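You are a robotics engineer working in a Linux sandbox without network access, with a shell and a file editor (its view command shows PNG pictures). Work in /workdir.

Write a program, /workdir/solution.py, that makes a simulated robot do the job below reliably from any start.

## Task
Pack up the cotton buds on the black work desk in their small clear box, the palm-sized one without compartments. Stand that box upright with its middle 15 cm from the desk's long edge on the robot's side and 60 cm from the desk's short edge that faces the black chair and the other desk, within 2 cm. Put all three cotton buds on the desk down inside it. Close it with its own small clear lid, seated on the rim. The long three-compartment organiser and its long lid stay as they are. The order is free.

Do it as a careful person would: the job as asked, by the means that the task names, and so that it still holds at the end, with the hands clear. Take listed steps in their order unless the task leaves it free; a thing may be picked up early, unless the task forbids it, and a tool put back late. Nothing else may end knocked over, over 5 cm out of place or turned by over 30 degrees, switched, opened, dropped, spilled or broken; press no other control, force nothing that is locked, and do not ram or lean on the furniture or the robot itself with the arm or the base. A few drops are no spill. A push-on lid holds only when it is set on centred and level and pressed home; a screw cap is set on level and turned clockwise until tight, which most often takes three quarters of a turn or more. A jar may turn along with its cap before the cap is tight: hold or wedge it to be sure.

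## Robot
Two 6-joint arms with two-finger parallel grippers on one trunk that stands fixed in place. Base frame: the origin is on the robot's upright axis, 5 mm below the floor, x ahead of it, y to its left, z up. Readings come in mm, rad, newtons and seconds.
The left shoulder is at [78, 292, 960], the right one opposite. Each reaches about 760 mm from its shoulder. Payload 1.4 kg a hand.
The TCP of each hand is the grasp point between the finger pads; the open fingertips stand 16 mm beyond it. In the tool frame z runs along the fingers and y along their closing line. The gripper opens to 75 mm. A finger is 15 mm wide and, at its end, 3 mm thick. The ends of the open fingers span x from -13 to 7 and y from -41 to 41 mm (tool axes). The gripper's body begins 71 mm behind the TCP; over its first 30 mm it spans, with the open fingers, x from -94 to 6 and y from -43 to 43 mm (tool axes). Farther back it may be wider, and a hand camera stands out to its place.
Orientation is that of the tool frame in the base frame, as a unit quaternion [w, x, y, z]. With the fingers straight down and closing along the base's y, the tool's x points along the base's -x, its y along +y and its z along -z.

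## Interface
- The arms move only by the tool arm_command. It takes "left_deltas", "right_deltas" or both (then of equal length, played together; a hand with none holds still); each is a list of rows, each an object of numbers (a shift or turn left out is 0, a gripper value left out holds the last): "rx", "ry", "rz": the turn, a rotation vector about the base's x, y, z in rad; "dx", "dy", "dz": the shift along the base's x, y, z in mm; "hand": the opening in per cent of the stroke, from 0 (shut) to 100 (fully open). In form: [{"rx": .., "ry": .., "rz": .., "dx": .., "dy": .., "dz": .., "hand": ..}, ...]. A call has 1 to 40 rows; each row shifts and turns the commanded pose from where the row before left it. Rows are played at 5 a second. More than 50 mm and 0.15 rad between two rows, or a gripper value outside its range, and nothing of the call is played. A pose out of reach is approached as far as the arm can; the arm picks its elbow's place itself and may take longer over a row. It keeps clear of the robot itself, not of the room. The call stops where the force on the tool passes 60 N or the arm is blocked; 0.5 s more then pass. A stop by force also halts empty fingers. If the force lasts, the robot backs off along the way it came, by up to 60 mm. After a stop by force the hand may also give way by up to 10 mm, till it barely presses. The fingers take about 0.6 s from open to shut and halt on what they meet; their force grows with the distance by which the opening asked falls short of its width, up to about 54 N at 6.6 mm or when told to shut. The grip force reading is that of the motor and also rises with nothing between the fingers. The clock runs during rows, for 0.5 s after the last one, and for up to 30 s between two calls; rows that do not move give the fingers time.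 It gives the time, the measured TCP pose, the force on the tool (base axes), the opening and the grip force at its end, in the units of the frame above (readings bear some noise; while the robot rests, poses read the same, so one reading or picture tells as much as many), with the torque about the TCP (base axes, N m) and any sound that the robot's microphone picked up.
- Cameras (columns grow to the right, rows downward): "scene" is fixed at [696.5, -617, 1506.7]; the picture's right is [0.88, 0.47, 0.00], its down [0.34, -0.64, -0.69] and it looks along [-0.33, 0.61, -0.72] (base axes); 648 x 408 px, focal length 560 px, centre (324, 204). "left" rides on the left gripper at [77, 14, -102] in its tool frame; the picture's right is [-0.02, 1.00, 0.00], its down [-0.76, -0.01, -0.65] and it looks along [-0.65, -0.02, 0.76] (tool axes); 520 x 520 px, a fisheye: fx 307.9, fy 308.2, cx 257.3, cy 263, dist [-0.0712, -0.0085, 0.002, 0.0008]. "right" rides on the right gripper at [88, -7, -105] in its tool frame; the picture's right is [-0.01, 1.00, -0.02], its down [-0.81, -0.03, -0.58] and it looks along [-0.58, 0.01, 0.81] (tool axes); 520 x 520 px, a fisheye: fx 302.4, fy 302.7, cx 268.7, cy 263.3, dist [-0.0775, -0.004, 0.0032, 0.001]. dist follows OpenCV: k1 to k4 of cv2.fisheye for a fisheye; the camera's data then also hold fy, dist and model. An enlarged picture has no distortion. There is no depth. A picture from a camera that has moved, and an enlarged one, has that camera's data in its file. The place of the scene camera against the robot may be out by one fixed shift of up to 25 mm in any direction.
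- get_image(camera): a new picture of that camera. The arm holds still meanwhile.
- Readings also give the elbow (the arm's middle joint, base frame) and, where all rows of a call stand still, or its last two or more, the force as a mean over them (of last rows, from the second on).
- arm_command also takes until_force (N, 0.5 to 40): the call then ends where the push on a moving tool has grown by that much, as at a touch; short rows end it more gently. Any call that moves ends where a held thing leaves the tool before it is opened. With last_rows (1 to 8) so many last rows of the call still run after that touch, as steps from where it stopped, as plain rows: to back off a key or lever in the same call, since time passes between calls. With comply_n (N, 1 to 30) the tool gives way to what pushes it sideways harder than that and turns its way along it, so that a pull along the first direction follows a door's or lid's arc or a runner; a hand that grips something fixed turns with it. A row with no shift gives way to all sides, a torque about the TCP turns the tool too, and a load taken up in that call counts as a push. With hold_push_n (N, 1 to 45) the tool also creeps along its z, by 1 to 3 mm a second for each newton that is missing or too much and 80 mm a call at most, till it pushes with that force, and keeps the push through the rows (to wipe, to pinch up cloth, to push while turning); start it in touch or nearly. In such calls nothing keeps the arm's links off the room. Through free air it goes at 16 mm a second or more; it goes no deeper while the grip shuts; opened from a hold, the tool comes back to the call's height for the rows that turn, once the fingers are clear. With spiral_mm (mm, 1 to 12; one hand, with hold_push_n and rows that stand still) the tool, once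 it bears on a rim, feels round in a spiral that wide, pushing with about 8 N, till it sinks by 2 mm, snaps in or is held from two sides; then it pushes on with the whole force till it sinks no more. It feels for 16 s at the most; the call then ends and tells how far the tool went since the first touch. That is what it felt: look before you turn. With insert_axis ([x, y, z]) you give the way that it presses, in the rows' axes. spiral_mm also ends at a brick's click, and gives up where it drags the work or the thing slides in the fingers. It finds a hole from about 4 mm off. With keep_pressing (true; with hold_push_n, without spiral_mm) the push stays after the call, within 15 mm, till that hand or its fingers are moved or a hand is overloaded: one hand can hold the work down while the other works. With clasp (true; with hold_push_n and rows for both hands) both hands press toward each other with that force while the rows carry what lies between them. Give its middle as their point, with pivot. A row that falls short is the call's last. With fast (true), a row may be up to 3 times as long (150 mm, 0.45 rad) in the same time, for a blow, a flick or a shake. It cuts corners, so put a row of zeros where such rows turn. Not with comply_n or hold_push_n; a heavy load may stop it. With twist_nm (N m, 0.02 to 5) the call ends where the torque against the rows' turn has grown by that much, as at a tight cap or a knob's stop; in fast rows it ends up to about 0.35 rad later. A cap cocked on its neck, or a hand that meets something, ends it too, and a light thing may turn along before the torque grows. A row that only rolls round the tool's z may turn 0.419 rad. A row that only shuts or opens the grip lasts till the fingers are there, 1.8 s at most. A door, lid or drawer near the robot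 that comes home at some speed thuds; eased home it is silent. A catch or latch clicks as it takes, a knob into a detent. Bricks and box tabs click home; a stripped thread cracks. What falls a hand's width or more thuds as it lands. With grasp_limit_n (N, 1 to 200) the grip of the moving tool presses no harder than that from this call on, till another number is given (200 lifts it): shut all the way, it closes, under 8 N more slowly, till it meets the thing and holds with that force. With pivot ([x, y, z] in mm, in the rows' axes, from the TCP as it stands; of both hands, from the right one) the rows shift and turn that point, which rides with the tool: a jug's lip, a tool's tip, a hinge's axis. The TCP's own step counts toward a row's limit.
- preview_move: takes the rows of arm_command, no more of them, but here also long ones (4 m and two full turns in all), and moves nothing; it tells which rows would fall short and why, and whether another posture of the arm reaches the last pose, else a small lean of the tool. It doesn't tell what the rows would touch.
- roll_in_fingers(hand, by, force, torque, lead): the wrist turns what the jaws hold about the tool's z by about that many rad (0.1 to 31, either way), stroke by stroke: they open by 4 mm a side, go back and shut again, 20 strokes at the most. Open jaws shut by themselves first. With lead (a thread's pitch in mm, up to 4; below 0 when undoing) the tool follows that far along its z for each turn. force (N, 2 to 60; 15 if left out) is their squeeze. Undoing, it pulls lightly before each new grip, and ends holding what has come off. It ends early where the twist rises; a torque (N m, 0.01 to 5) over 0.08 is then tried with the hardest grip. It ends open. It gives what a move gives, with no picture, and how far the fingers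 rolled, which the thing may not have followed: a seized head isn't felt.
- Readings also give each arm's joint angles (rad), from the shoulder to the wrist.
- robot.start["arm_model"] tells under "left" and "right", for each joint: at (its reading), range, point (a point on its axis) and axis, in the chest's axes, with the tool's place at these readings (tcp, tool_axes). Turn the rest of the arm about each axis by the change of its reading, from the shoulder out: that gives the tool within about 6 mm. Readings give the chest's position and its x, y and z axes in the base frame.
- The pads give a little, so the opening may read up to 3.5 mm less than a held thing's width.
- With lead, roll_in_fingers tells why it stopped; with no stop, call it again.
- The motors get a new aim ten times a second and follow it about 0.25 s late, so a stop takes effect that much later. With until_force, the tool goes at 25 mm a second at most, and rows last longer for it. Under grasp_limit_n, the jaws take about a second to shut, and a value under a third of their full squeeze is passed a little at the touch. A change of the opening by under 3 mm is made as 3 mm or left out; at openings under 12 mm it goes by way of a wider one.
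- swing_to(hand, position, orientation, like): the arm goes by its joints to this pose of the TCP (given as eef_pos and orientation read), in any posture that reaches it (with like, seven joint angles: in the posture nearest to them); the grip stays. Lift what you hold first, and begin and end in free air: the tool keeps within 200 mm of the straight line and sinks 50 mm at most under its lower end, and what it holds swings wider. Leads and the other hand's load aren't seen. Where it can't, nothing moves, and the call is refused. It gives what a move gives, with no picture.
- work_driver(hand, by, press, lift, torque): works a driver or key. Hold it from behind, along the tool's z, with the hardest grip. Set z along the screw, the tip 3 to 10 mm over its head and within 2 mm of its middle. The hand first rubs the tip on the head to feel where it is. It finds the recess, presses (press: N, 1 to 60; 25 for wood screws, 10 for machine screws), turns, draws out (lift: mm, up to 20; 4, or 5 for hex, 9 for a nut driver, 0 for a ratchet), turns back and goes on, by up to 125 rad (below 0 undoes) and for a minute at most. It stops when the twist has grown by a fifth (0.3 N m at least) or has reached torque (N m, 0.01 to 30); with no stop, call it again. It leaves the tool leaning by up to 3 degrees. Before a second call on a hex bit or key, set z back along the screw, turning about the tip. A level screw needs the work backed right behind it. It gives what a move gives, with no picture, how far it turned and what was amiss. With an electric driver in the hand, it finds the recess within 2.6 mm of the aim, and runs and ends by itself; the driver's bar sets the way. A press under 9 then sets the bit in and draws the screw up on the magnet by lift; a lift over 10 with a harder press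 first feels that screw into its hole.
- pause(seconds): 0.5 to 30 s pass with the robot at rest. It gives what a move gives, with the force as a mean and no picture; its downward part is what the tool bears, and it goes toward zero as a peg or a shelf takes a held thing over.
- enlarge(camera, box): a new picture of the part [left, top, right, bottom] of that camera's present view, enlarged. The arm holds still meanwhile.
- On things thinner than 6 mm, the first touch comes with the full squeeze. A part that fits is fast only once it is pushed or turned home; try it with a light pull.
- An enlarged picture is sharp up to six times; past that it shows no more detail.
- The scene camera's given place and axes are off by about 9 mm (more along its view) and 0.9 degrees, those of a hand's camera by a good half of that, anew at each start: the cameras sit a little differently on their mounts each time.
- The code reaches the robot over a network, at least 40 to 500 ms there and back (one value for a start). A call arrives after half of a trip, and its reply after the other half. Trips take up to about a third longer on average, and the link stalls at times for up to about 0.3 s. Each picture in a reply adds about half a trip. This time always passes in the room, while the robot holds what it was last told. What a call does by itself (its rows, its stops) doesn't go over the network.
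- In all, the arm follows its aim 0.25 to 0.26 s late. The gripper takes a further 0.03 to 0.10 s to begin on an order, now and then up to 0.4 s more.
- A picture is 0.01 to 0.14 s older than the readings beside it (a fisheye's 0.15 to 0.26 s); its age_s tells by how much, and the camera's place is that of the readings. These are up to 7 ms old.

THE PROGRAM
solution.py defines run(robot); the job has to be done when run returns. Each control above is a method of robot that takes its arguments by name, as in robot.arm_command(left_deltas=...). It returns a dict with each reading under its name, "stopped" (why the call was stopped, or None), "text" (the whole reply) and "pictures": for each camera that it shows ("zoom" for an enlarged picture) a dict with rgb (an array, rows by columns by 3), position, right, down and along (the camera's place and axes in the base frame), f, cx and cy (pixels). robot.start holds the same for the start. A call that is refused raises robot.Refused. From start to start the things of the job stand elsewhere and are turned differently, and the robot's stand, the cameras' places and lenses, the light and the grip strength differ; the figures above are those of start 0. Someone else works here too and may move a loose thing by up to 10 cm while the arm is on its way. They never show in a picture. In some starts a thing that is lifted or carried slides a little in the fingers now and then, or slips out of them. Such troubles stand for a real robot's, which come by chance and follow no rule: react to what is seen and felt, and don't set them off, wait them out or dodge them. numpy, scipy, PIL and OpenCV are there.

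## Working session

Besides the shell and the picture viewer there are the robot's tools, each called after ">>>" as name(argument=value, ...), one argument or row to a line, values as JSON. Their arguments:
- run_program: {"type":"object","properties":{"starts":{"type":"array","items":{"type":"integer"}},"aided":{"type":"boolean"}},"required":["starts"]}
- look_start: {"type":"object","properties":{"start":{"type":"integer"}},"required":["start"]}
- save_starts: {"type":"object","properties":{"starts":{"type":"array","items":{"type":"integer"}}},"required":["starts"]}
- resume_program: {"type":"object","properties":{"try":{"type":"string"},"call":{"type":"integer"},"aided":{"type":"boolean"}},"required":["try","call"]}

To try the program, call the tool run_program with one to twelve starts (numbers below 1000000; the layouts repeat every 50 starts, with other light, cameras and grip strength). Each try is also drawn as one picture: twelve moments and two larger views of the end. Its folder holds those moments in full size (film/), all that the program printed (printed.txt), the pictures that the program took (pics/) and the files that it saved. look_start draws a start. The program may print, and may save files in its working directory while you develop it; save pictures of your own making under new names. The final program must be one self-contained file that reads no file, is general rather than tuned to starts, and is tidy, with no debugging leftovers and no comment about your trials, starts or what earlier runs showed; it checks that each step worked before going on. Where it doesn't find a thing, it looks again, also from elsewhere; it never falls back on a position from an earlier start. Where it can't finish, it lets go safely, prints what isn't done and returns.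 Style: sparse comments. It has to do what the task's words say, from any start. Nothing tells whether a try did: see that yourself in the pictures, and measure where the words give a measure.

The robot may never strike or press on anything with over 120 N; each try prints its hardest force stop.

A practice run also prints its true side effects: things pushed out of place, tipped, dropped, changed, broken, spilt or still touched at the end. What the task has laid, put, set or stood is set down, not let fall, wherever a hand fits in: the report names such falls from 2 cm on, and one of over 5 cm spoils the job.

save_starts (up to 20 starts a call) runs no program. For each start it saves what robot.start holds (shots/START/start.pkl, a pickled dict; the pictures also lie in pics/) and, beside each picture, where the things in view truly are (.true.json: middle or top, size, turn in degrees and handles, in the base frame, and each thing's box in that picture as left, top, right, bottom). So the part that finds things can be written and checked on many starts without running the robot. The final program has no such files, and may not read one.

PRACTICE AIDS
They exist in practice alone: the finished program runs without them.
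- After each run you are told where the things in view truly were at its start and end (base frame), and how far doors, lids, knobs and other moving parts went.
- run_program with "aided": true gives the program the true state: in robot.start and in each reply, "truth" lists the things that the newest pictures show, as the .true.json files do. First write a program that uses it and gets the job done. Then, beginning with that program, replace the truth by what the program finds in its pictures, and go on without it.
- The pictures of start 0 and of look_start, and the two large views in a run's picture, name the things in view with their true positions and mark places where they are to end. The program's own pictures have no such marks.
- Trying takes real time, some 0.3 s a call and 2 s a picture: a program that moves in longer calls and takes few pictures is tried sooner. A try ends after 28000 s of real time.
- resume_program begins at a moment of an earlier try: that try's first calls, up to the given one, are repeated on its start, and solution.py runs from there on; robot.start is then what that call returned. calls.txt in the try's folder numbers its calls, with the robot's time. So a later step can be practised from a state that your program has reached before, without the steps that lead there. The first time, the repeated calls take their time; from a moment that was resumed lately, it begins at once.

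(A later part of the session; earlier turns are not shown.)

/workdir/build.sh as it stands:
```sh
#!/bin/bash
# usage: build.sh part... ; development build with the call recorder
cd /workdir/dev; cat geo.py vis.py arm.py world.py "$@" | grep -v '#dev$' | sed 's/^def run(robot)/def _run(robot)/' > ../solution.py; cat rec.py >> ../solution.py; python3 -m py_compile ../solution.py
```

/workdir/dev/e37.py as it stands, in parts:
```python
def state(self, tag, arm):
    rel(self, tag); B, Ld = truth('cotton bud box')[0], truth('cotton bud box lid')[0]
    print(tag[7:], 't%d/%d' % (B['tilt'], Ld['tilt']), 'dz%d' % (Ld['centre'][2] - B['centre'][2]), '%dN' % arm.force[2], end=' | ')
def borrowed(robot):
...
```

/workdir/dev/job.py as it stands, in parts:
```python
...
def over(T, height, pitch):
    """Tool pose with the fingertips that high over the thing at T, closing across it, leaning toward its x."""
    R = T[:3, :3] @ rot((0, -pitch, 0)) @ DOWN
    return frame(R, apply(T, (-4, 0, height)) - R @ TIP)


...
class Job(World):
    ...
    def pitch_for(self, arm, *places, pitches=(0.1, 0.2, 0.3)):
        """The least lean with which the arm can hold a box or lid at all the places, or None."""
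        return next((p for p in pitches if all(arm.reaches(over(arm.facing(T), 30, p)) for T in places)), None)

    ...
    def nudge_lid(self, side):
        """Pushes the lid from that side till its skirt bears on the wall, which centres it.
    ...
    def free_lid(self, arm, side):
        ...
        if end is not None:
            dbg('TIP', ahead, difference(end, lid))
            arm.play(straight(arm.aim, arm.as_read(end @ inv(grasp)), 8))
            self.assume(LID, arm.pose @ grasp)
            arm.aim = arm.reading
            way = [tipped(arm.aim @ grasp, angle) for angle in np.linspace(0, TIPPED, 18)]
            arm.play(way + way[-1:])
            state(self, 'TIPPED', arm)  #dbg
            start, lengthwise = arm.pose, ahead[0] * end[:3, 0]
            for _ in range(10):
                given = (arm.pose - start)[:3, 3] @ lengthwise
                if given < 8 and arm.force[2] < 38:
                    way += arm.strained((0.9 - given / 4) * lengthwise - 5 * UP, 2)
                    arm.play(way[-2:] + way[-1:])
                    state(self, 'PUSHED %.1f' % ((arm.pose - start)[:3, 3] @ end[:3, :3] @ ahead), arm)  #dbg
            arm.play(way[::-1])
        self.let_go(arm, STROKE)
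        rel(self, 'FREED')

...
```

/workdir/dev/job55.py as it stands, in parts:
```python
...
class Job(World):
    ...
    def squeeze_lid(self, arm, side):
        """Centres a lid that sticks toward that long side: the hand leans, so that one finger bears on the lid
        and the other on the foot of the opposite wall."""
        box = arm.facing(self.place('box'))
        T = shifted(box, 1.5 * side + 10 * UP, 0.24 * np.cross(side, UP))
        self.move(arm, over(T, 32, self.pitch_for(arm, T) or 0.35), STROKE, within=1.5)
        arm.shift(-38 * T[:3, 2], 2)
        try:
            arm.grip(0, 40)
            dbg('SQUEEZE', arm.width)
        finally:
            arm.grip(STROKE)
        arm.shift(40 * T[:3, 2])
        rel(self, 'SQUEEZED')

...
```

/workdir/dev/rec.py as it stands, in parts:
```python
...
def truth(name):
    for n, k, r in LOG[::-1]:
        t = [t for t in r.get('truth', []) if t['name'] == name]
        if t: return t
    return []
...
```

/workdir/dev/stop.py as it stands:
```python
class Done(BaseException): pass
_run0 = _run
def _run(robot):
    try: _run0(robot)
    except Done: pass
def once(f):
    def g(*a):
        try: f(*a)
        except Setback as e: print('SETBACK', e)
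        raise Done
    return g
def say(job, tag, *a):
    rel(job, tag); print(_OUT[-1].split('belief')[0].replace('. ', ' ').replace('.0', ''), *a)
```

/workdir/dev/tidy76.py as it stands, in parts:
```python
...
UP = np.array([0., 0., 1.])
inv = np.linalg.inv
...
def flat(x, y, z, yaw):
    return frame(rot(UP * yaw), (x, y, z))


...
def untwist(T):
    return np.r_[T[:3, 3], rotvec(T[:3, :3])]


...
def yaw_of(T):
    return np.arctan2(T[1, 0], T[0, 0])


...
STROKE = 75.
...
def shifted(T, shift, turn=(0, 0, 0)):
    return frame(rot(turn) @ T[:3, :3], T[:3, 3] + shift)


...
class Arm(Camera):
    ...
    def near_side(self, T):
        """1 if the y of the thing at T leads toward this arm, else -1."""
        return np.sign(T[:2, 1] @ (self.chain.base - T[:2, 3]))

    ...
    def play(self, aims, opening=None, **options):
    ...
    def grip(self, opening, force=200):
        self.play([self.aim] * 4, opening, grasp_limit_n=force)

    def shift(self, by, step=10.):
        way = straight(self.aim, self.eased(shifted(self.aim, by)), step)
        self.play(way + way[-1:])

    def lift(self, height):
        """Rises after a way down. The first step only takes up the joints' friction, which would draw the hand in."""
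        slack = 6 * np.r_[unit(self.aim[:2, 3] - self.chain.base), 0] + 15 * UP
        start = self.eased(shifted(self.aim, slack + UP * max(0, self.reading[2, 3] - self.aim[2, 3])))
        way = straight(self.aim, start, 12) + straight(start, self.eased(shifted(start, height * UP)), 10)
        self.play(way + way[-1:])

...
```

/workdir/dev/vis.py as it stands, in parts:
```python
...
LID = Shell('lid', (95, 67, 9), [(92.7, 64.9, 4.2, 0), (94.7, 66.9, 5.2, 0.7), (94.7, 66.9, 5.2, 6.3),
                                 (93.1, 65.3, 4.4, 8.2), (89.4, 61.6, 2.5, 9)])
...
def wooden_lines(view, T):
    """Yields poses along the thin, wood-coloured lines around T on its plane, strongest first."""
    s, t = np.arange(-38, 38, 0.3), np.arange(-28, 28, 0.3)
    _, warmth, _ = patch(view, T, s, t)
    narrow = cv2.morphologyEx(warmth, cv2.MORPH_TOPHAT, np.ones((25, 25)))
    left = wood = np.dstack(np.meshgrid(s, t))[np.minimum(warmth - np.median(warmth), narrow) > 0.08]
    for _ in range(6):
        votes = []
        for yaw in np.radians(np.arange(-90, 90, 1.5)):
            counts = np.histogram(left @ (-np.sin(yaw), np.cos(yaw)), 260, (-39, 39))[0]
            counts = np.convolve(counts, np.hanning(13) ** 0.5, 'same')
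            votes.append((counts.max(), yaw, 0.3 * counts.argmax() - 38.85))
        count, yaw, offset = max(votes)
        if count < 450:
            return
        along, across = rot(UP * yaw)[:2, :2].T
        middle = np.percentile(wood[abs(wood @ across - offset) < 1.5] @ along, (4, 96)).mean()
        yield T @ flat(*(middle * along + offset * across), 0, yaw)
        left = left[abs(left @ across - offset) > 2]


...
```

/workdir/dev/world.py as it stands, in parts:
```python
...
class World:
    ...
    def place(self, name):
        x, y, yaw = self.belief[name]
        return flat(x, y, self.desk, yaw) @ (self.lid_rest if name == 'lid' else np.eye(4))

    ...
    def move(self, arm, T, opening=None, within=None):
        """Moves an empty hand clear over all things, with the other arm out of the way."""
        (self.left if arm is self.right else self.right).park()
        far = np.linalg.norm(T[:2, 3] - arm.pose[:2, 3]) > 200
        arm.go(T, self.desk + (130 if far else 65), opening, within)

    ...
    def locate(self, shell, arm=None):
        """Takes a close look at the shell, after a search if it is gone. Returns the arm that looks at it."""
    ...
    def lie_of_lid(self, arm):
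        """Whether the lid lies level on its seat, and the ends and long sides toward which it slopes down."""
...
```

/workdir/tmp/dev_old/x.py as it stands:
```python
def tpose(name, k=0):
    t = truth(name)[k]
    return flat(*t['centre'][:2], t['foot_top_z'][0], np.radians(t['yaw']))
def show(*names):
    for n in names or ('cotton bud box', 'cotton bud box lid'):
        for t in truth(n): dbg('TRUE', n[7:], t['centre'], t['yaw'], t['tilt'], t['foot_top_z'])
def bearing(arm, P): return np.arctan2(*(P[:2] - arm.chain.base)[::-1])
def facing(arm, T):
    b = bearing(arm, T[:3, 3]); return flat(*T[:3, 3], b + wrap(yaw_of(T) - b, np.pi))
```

>>> resume_program(
  try="083_start300",
  call=126,
  aided=true,
)

```text
start 300: the program ran to its end; ended at 459 s after 66 calls; force stops 1, the hardest at 128 N; side effects: none; picture: runs/100_start300/film.png
truly, at the start (base frame, mm): cotton bud box middle [475.0, -127.0, 765.0], turned 4.0 degrees; work desk top [731.0, 139.0, 755.0], turned -87.0 degrees; cotton bud middle [407.0, 264.0, 757.0], turned -177.0 degrees; cotton bud middle [415.0, -27.0, 757.0], turned -77.0 degrees; cotton bud middle [514.0, 349.0, 757.0], turned 104.0 degrees; cotton bud box lid middle [588.0, -124.0, 760.0], turned -56.0 degrees
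truly, at the end (base frame, mm): cotton bud box middle [530.0, -118.0, 765.0], turned 8.0 degrees; work desk top [731.0, 139.0, 755.0], turned -87.0 degrees; cotton bud middle [407.0, 264.0, 757.0], turned -177.0 degrees; cotton bud middle [415.0, -27.0, 757.0], turned -77.0 degrees; cotton bud middle [514.0, 349.0, 757.0], turned 104.0 degrees; cotton bud box lid middle [530.0, -118.0, 775.0], turned 8.0 degrees; nail sticker sheet middle [758.0, -225.0, 756.0], its own corners [[737.0, -272.0, 755.0], [798.0, -257.0, 755.0], [778.0, -178.0, 755.0], [718.0, -192.0, 755.0]], 100% lying open; black bead pouch middle [843.0, -157.0, 762.0]; silver stud pouch middle [824.0, -8.0, 758.0]; empty film wrapper middle [848.0, -66.0, 758.0], its own corners [[809.0, -54.0, 760.0], [811.0, -76.0, 755.0], [885.0, -78.0, 760.0], [886.0, -56.0, 756.0]], 87% lying open; pearl bead pouch middle [884.0, -128.0, 758.0]; beige cloth middle [807.0, -366.0, 761.0], its own corners [[889.0, -281.0, 763.0], [882.0, -295.0, 766.0], [883.0, -320.0, 770.0], [885.0, -280.0, 760.0]], 26% lying open; pink bead pouch middle [815.0, 67.0, 758.0]; practice tile middle [598.0, 454.0, 760.0], turned 40.0 degrees; sixty second key middle [669.0, 591.0, 845.0], slid to -0.0 (shut 0.0, open 2.0)
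truly, parts that move: sixty second key slides from 0 (shut) to 2 (open) mm: -0 at the start, -0 to -0 on the way, -0 at the end
LIE False [[-1. -0. -0.]] []
 t63/59 dz14 3N | 1.9 t63/60 dz13 6N | 3.0 t63/60 dz13 11N | 3.2 t63/60 dz14 16N | 3.1 t63/60 dz13 22N | 2.5 t63/59 dz14 26N | 0.7 t58/55 dz10 30N | 0.6 t57/54 dz9 29N | 0.4 t54/51 dz6 32N | LIE True [] []
LIE True [] []
CLOSED
[17] TIP [ 1. -0. -0.] [ 9.95 -2.14 2.61 -0. -0. -1.2 ]
[37] SETBACK stopped in row 3 (right hand): the force on the tool passed its limit at 128 N (the readings are from after the stop); the commanded pose is now the measured one
[58] REL PRESSED 8 lid [ 0. 0. 10.] 0 tilt 0 [15. 24.]
```

```bash
cd /workdir && cat > dev/e39.py <<'E'
def squeeze_lid(self, arm, side, at=0., slant=0.27):
    lid = arm.facing(self.place('lid'))
    T = flat(*lid[:2, 3], self.desk + 10, yaw_of(lid)) @ flat(at, 0, 0, 0)
    pitch = self.pitch_for(arm, T) or 0.35
    T = shifted(T, 2.5 * side, slant * np.cross(side, UP))
    self.move(arm, over(T, 32, pitch), STROKE, within=1.5)
    arm.shift(-38 * T[:3, 2], 2)
    print('down', untwist(inv(over(T, 0, pitch)) @ arm.pose)[:3].round(1), arm.force)
    arm.grip(0, 45)
    say(self, 'SQUEEZED', arm.width, truth('cotton bud box')[0]['tilt'])
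    arm.grip(STROKE)
    arm.shift(40 * T[:3, 2])
    arm.lift(20)
    say(self, 'OFF')
def _run(robot):
    job = borrowed(robot)
    arm = job.locate(LID, job.worker); job.lie_of_lid(arm); say(job, 'BEFORE')
    for sign in (1, -1):
        lid = arm.facing(flat(*job.place('lid')[:3, 3], yaw_of(job.place('lid'))))
        squeeze_lid(job, arm, -sign * arm.near_side(lid) * lid[:3, 1])
        job.locate(LID, arm)
        job.nudge_lid(-lid[:3, 0]); say(job, 'X')
        job.locate(LID, arm)
        if np.linalg.norm(np.subtract(truth('cotton bud box')[0]['centre'], truth('cotton bud box lid')[0]['centre'])[:2]) < 2: break
E
./build.sh x.py job.py stop.py e37.py e39.py
```

```text
(no output)
```

>>> resume_program(
  try="078_start42",
  call=366,
  aided=true,
)

```text
start 42: the program crashed; ended at 1040 s after 34 calls; force stops 0; side effects: none; picture: runs/101_start42/film.png
truly, at the start (base frame, mm): cotton bud box middle [425.0, -257.0, 763.0], turned -3.0 degrees; work desk top [736.0, 31.0, 753.0], turned -91.0 degrees; cotton bud middle [553.0, 216.0, 755.0], turned -42.0 degrees; cotton bud middle [412.0, -52.0, 755.0], turned 125.0 degrees; cotton bud middle [646.0, 118.0, 755.0], turned -170.0 degrees; cotton bud box lid middle [654.0, -6.0, 758.0], turned 2.0 degrees
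truly, at the end (base frame, mm): cotton bud box middle [570.0, 163.0, 763.0], turned 6.0 degrees; work desk top [736.0, 31.0, 753.0], turned -91.0 degrees; cotton bud middle [569.0, 138.0, 759.0], turned 7.0 degrees; cotton bud middle [568.0, 155.0, 759.0], turned 9.0 degrees; cotton bud middle [568.0, 143.0, 759.0], turned -173.0 degrees; cotton bud box lid middle [566.0, 162.0, 775.0], turned 6.0 degrees; practice tile middle [678.0, 318.0, 758.0], turned -50.0 degrees; pink bead pouch middle [814.0, -48.0, 757.0]; clear box lid middle [883.0, 109.0, 760.0], turned -93.0 degrees; silver stud pouch middle [818.0, -123.0, 756.0]; nail lamp middle [741.0, 527.0, 798.0], turned -91.0 degrees
truly, parts that move: thirty second key slides from 0 (shut) to 2 (open) mm: -0 at the start, -0 to -0 on the way, -0 at the end
[13] REL BEFORE box [532, 157] 4 lid [-4 -1 13.] 0 tilt 3 [15 30.] 
down [-2.1 -2.6 -2.3] [-3.1  0.4  3.1]
[19] REL SQUEEZED box [536, 144] 2 lid [ -4 -10   7.] -3 tilt 59 [ 5 70.]  30.4 59
[23] REL OFF box [529, 161] 7 lid [-4 -1 12.] 0 tilt 3 [15 30.] 
[31] REL X box [570, 163] 6 lid [-4 -1 12.] 0 tilt 3 [15 30.] 
Traceback (most recent call last):
  File "solution.py", line 1797, in run
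    try: _run(Rec(robot, old))
         ~~~~^^^^^^^^^^^^^^^^^
  File "solution.py", line 1751, in _run
    squeeze_lid(job, arm, -sign * arm.near_side(lid) * lid[:3, 1])
    ~~~~~~~~~~~^^^^^^^^^^^^^^^^^^^^^^^^^^^^^^^^^^^^^^^^^^^^^^^^^^^
  File "solution.py", line 1737, in squeeze_lid
    self.move(arm, over(T, 32, pitch), STROKE, within=1.5)
    ~~~~~~~~~^^^^^^^^^^^^^^^^^^^^^^^^^^^^^^^^^^^^^^^^^^^^^
  File "solution.py", line 888, in move
    arm.go(T, self.desk + (130 if far else 65), opening, within)
    ~~~~~~^^^^^^^^^^^^^^^^^^^^^^^^^^^^^^^^^^^^^^^^^^^^^^^^^^^^^^
  File "solution.py", line 814, in go
    self.play(way + straight(way[-1], goal, 3) + [goal], opening)
    ~~~~~~~~~^^^^^^^^^^^^^^^^^^^^^^^^^^^^^^^^^^^^^^^^^^^^^^^^^^^^
  File "solution.py", line 756, in play
    raise Setback(reply['stopped'] or 'a pose was out of reach')
<run_path>.Setback: a pose was out of reach
```

>>> resume_program(
  try="083_start300",
  call=126,
  aided=true,
)

```text
start 300: the program crashed; ended at 389 s after 33 calls; force stops 0; side effects: none; picture: runs/102_start300/film.png
truly, at the start (base frame, mm): cotton bud box middle [475.0, -127.0, 765.0], turned 4.0 degrees; work desk top [731.0, 139.0, 755.0], turned -87.0 degrees; cotton bud middle [407.0, 264.0, 757.0], turned -177.0 degrees; cotton bud middle [415.0, -27.0, 757.0], turned -77.0 degrees; cotton bud middle [514.0, 349.0, 757.0], turned 104.0 degrees; cotton bud box lid middle [588.0, -124.0, 760.0], turned -56.0 degrees
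truly, at the end (base frame, mm): cotton bud box middle [535.0, -121.0, 765.0], turned 2.0 degrees; work desk top [731.0, 139.0, 755.0], turned -87.0 degrees; cotton bud middle [407.0, 264.0, 757.0], turned -177.0 degrees; cotton bud middle [415.0, -27.0, 757.0], turned -77.0 degrees; cotton bud middle [514.0, 349.0, 757.0], turned 104.0 degrees; cotton bud box lid middle [526.0, -122.0, 777.0], turned 2.0 degrees; nail sticker sheet middle [758.0, -225.0, 756.0], its own corners [[737.0, -272.0, 755.0], [798.0, -257.0, 755.0], [778.0, -178.0, 755.0], [718.0, -192.0, 755.0]], 100% lying open; silver stud pouch middle [824.0, -8.0, 758.0]; black bead pouch middle [843.0, -157.0, 762.0]; pearl bead pouch middle [884.0, -128.0, 758.0]; beige cloth middle [807.0, -366.0, 761.0], its own corners [[889.0, -281.0, 763.0], [882.0, -295.0, 766.0], [883.0, -320.0, 770.0], [885.0, -280.0, 760.0]], 26% lying open; practice tile middle [598.0, 454.0, 760.0], turned 40.0 degrees
[13] REL BEFORE box [494, -121] 3 lid [-9  0 12.] -1 tilt 4 [14 29.] 
down [-3.4  3.  -1.8] [-1.8 -0.5  5.1]
[17] REL SQUEEZED box [494, -125] 1 lid [-9  4 11.] 1 tilt 23 [12 52.]  65.3 23
[21] REL OFF box [494, -121] 3 lid [-9  0 12.] 0 tilt 4 [14 29.] 
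[29] REL X box [535, -121] 2 lid [-9 -1 12.] 0 tilt 4 [14 29.] 
Traceback (most recent call last):
  File "solution.py", line 1797, in run
    try: _run(Rec(robot, old))
         ~~~~^^^^^^^^^^^^^^^^^
  File "solution.py", line 1751, in _run
    squeeze_lid(job, arm, -sign * arm.near_side(lid) * lid[:3, 1])
    ~~~~~~~~~~~^^^^^^^^^^^^^^^^^^^^^^^^^^^^^^^^^^^^^^^^^^^^^^^^^^^
  File "solution.py", line 1737, in squeeze_lid
    self.move(arm, over(T, 32, pitch), STROKE, within=1.5)
    ~~~~~~~~~^^^^^^^^^^^^^^^^^^^^^^^^^^^^^^^^^^^^^^^^^^^^^
  File "solution.py", line 888, in move
    arm.go(T, self.desk + (130 if far else 65), opening, within)
    ~~~~~~^^^^^^^^^^^^^^^^^^^^^^^^^^^^^^^^^^^^^^^^^^^^^^^^^^^^^^
  File "solution.py", line 814, in go
    self.play(way + straight(way[-1], goal, 3) + [goal], opening)
    ~~~~~~~~~^^^^^^^^^^^^^^^^^^^^^^^^^^^^^^^^^^^^^^^^^^^^^^^^^^^^
  File "solution.py", line 756, in play
    raise Setback(reply['stopped'] or 'a pose was out of reach')
<run_path>.Setback: a pose was out of reach
```

```bash
cd /workdir && python3 - <<'E'
src=open('dev/job.py').read()
a=src.index("            start, lengthwise = arm.pose"); b=src.index("            arm.play(way[::-1])")
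new='''            for _ in range(6):
                arm.play([shifted(way[-1], height * UP) for height in (15, 30, 30, -15, -15, 0)])
                state(self, 'PUSHED', arm)  #dbg
'''
open('dev/job.py','w').write(src[:a]+new+src[b:])
E
./build.sh x.py job.py e37.py
```

```text
(no output)
```

>>> resume_program(
  try="078_start42",
  call=366,
  aided=true,
)

```text
start 42: the program ran to its end; ended at 1497 s after 227 calls; force stops 0; side effects: none; picture: runs/103_start42/film.png
truly, at the start (base frame, mm): cotton bud box middle [425.0, -257.0, 763.0], turned -3.0 degrees; work desk top [736.0, 31.0, 753.0], turned -91.0 degrees; cotton bud middle [553.0, 216.0, 755.0], turned -42.0 degrees; cotton bud middle [412.0, -52.0, 755.0], turned 125.0 degrees; cotton bud middle [646.0, 118.0, 755.0], turned -170.0 degrees; cotton bud box lid middle [654.0, -6.0, 758.0], turned 2.0 degrees
truly, at the end (base frame, mm): cotton bud box middle [529.0, 293.0, 763.0], turned 66.0 degrees; work desk top [736.0, 31.0, 753.0], turned -91.0 degrees; cotton bud middle [543.0, 282.0, 759.0], turned 77.0 degrees; cotton bud middle [523.0, 294.0, 759.0], turned 98.0 degrees; cotton bud middle [537.0, 284.0, 759.0], turned -101.0 degrees; cotton bud box lid middle [527.0, 289.0, 775.0], turned 67.0 degrees; practice tile middle [678.0, 318.0, 758.0], turned -50.0 degrees; sixty second key middle [706.0, 486.0, 843.0], slid to -0.0 (shut 0.0, open 2.0); nail lamp middle [741.0, 527.0, 798.0], turned -91.0 degrees; clear box lid middle [883.0, 109.0, 760.0], turned -93.0 degrees; pink bead pouch middle [814.0, -48.0, 757.0]; nail lamp cord middle [889.0, 550.0, 762.0]
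truly, parts that move: thirty second key slides from 0 (shut) to 2 (open) mm: -0 at the start, -0 to -0 on the way, -0 at the end; sixty second key slides from 0 (shut) to 2 (open) mm: -0 at the start, -0 to -0 on the way, -0 at the end
LIE False [[-1.  -0.1 -0. ]] []
 t64/61 dz9 -1N |  t66/62 dz9 -1N |  t66/62 dz9 -1N |  t66/63 dz9 -1N |  t66/63 dz9 -1N |  t66/63 dz9 -1N |  t66/63 dz9 0N | LIE False [[-0.7 -0.8 -0. ]] []
LIE False [[-0.7 -0.7 -0. ]] []
LIE False [[-0.7 -0.7 -0. ]] []
 t64/60 dz9 0N |  t65/61 dz9 0N |  t64/61 dz9 0N |  t65/61 dz9 0N |  t65/61 dz9 -1N |  t64/61 dz9 -1N |  t65/61 dz8 0N | LIE False [[-0.7 -0.7 -0. ]] []
LIE False [[-0.7 -0.7 -0. ]] []
LIE False [[-0.7 -0.7 -0. ]] []
 t64/61 dz9 0N |  t65/62 dz9 -1N |  t66/62 dz9 -1N |  t66/63 dz8 -1N |  t66/62 dz9 0N |  t66/63 dz9 -1N |  t66/63 dz9 -2N | LIE False [[-0.4 -0.9 -0. ]] []
GIVEUP the box was moved
[17] TIP [ 1. -0. -0.] [-58.37 9.34 2.37 -0. -0. 0.8 ]
[36] REL FREED 49 lid [-3. -3. 13.] 0 tilt 3 [16. 30.] 
[44] REL PRESSED 49 lid [-3. -3. 12.] 0 tilt 3 [15. 30.] 
[57] REL NUDGE 48 lid [-3. -3. 12.] 0 tilt 3 [15. 30.] 
[64] REL PRESSED 48 lid [-3. -3. 12.] 0 tilt 3 [15. 30.] 
[80] SETBACK the box was moved
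[99] TIP [ 1. -0. -0.] [-25.37 6.94 3.67 -0. 0. 0. ]
[118] REL FREED 47 lid [-3. -3. 12.] 0 tilt 3 [15. 30.] 
[125] REL PRESSED 47 lid [-3. -3. 12.] 0 tilt 3 [15. 30.] 
[138] REL NUDGE 47 lid [-3. -3. 12.] 0 tilt 3 [15. 30.] 
[145] REL PRESSED 47 lid [-3. -3. 12.] 0 tilt 3 [15. 30.] 
[160] SETBACK the box was moved
[178] TIP [ 1. -0. -0.] [ 9.9 8.95 3.22 -0. -0. 0.4 ]
[197] REL FREED 69 lid [-2. -4. 12.] 0 tilt 3 [15. 30.] 
[205] REL PRESSED 69 lid [-1. -4. 12.] 0 tilt 3 [15. 30.] 
[219] REL NUDGE 66 lid [-2. -4. 12.] 1 tilt 3 [15. 30.] 
[227] REL PRESSED 66 lid [-2. -4. 12.] 1 tilt 3 [15. 30.]
```

>>> resume_program(
  try="083_start300",
  call=126,
  aided=true,
)

```text
start 300: the program ran to its end; ended at 841 s after 224 calls; force stops 0; side effects: none; picture: runs/104_start300/film.png
truly, at the start (base frame, mm): cotton bud box middle [475.0, -127.0, 765.0], turned 4.0 degrees; work desk top [731.0, 139.0, 755.0], turned -87.0 degrees; cotton bud middle [407.0, 264.0, 757.0], turned -177.0 degrees; cotton bud middle [415.0, -27.0, 757.0], turned -77.0 degrees; cotton bud middle [514.0, 349.0, 757.0], turned 104.0 degrees; cotton bud box lid middle [588.0, -124.0, 760.0], turned -56.0 degrees
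truly, at the end (base frame, mm): cotton bud box middle [511.0, -251.0, 765.0], turned -74.0 degrees; work desk top [731.0, 139.0, 755.0], turned -87.0 degrees; cotton bud middle [407.0, 264.0, 757.0], turned -177.0 degrees; cotton bud middle [415.0, -27.0, 757.0], turned -77.0 degrees; cotton bud middle [514.0, 349.0, 757.0], turned 104.0 degrees; cotton bud box lid middle [511.0, -249.0, 777.0], turned -74.0 degrees; nail sticker sheet middle [758.0, -225.0, 756.0], its own corners [[737.0, -272.0, 755.0], [798.0, -257.0, 755.0], [778.0, -178.0, 755.0], [718.0, -192.0, 755.0]], 100% lying open; beige cloth middle [807.0, -366.0, 761.0], its own corners [[889.0, -281.0, 763.0], [882.0, -295.0, 766.0], [883.0, -320.0, 770.0], [885.0, -280.0, 760.0]], 26% lying open; black bead pouch middle [843.0, -157.0, 762.0]; gold stud pouch middle [880.0, -244.0, 759.0]; practice tile middle [598.0, 454.0, 760.0], turned 40.0 degrees; pearl bead pouch middle [884.0, -128.0, 758.0]
LIE False [[-1. -0. -0.]] []
 t63/59 dz13 2N |  t62/58 dz13 2N |  t60/57 dz13 1N |  t58/55 dz13 2N |  t56/52 dz13 1N |  t55/51 dz12 2N |  t53/49 dz12 1N | LIE False [[-0.4  0.9 -0. ]] []
LIE False [[-0.4  0.9 -0. ]] []
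LIE False [[-0.4  0.9 -0. ]] []
 t62/59 dz12 2N |  t62/59 dz11 2N |  t61/58 dz11 4N |  t60/57 dz11 3N |  t59/56 dz11 0N |  t57/54 dz10 3N |  t56/53 dz11 0N | LIE False [[-0.3  0.9 -0. ]] []
LIE False [[-0.3  0.9 -0. ]] []
LIE False [[-0.3  0.9 -0. ]] []
 t63/60 dz9 2N |  t62/59 dz9 3N |  t62/58 dz9 3N |  t61/57 dz9 2N |  t61/58 dz8 2N |  t60/57 dz8 3N |  t59/56 dz8 1N | LIE False [[-0.3  0.9 -0. ]] []
GIVEUP the box was moved
[17] TIP [ 1. 0. -0.] [ 9.67 -2.18 2.65 -0. 0. -1.2 ]
[36] REL FREED -70 lid [-2. 6. 12.] 1 tilt 3 [15. 29.] 
[43] REL PRESSED -70 lid [-2. 7. 12.] 1 tilt 3 [15. 29.] 
[56] REL NUDGE -70 lid [-3. 6. 12.] 1 tilt 4 [15. 29.] 
[63] REL PRESSED -70 lid [-3. 6. 12.] 1 tilt 3 [15. 29.] 
[79] SETBACK the box was moved
[97] TIP [ 1. -0. -0.] [-13.76 4.6 3.12 0. 0. 0. ]
[116] REL FREED -71 lid [-1. 4. 12.] 0 tilt 3 [15. 29.] 
[123] REL PRESSED -71 lid [-2. 4. 12.] 0 tilt 3 [15. 29.] 
[136] REL NUDGE -72 lid [-1. 4. 12.] 1 tilt 3 [15. 29.] 
[143] REL PRESSED -72 lid [-2. 5. 12.] 1 tilt 3 [15. 29.] 
[158] SETBACK the box was moved
[176] TIP [ 1. -0. -0.] [-10.63 3.33 2.98 -0. 0. 0. ]
[195] REL FREED -72 lid [-1. 2. 12.] 0 tilt 3 [15. 29.] 
[202] REL PRESSED -72 lid [-1. 3. 12.] 0 tilt 3 [15. 29.] 
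[216] REL NUDGE -74 lid [ 0. 2. 12.] 0 tilt 3 [15. 29.] 
[224] REL PRESSED -74 lid [ 0. 2. 12.] 0 tilt 3 [15. 29.]
```

```bash
cd /workdir && ls && ls dev && diff dev/job76.py dev/job.py
```

```text
__pycache__
args.txt
build.sh
dev
pics
resume.txt
runs
shots
solution.py
start0
tmp
arm.py
base.py
ds.py
e10.py
e11.py
e12.py
e13.py
e14.py
e15.py
e16.py
e17.py
e18.py
e19.py
e2.py
e20.py
e21.py
e22.py
e23.py
e24.py
e25.py
e26.py
e27.py
e28.py
e29.py
e3.py
e30.py
e31.py
e32.py
e33.py
e34.py
e34post.py
e34pre.py
e35.py
e36.py
e37.py
e38.py
e39.py
e4.py
e5.py
e6.py
e7.py
e8.py
e9.py
final.py
geo.py
job.py
job38.py
job47.py
job53.py
job55.py
job58.py
job65.py
job67.py
job72.py
job76.py
old.py
rec.py
stop.py
tidy61.py
tidy76.py
vis.py
vis67.py
world.py
world67.py
x.py
8c8
< FAR_EDGE, TIPPED = np.array([43., 0., -19.]), 1.02
---
> TIPPED = 1.12
392,393c392,393
<     def free_lid(self, arm):
<         """Frees a lid that is wedged toward the arm: tips the box by it onto its far edge and leans on it."""
---
>     def free_lid(self, arm, side):
>         """Frees a lid that is wedged toward that side: tips the box by it onto the opposite edge and leans on it."""
395,396c395,398
<             return T @ frame(rot((0, angle, 0)), FAR_EDGE) @ frame(p=-FAR_EDGE) @ inv(grasp)
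<         grasp = self.take(LID, arm, 0.7)
---
>             return T @ frame(rot(angle * np.cross(UP, ahead)), edge) @ frame(p=-edge) @ inv(grasp)
>         ahead = np.round(-side @ arm.facing(self.place('lid'))[:3, :3])
>         edge = (ahead / 2 - UP) * (BOX.size - (2, 2, 1))
>         grasp = self.take(LID, arm, 0.75 if ahead[0] > 0 else self.pitch_for(arm, self.place('lid')) or 0.35)
404c406
<             dbg('TIP', difference(end, lid))
---
>             dbg('TIP', ahead, difference(end, lid))
411,416c413,415
<             start = arm.pose
<             for _ in range(9):
<                 if (arm.pose - start)[:3, 3] @ end[:3, 0] < 7 and arm.force[2] < 35:
<                     way += arm.strained(1.3 * end[:3, 0] - 5 * UP, 2)
<                     arm.play(way[-2:] + way[-1:])
<                     state(self, 'PUSHED', arm)  #dbg
---
>             for _ in range(6):
>                 arm.play([shifted(way[-1], height * UP) for height in (15, 30, 30, -15, -15, 0)])
>                 state(self, 'PUSHED', arm)  #dbg
471d469
<         wedged = not low_sides and any(end @ arm.facing(self.place('lid'))[:3, 0] < 0 for end in low_ends)
479,480c477,478
<             if wedged and self.remedies > 3 and self.remedies % 3 == 1:
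<                 self.free_lid(arm)
---
>             if not seated and self.remedies > 3 and self.remedies % 3 == 1:
>                 self.free_lid(arm, *low_ends, *low_sides)
```

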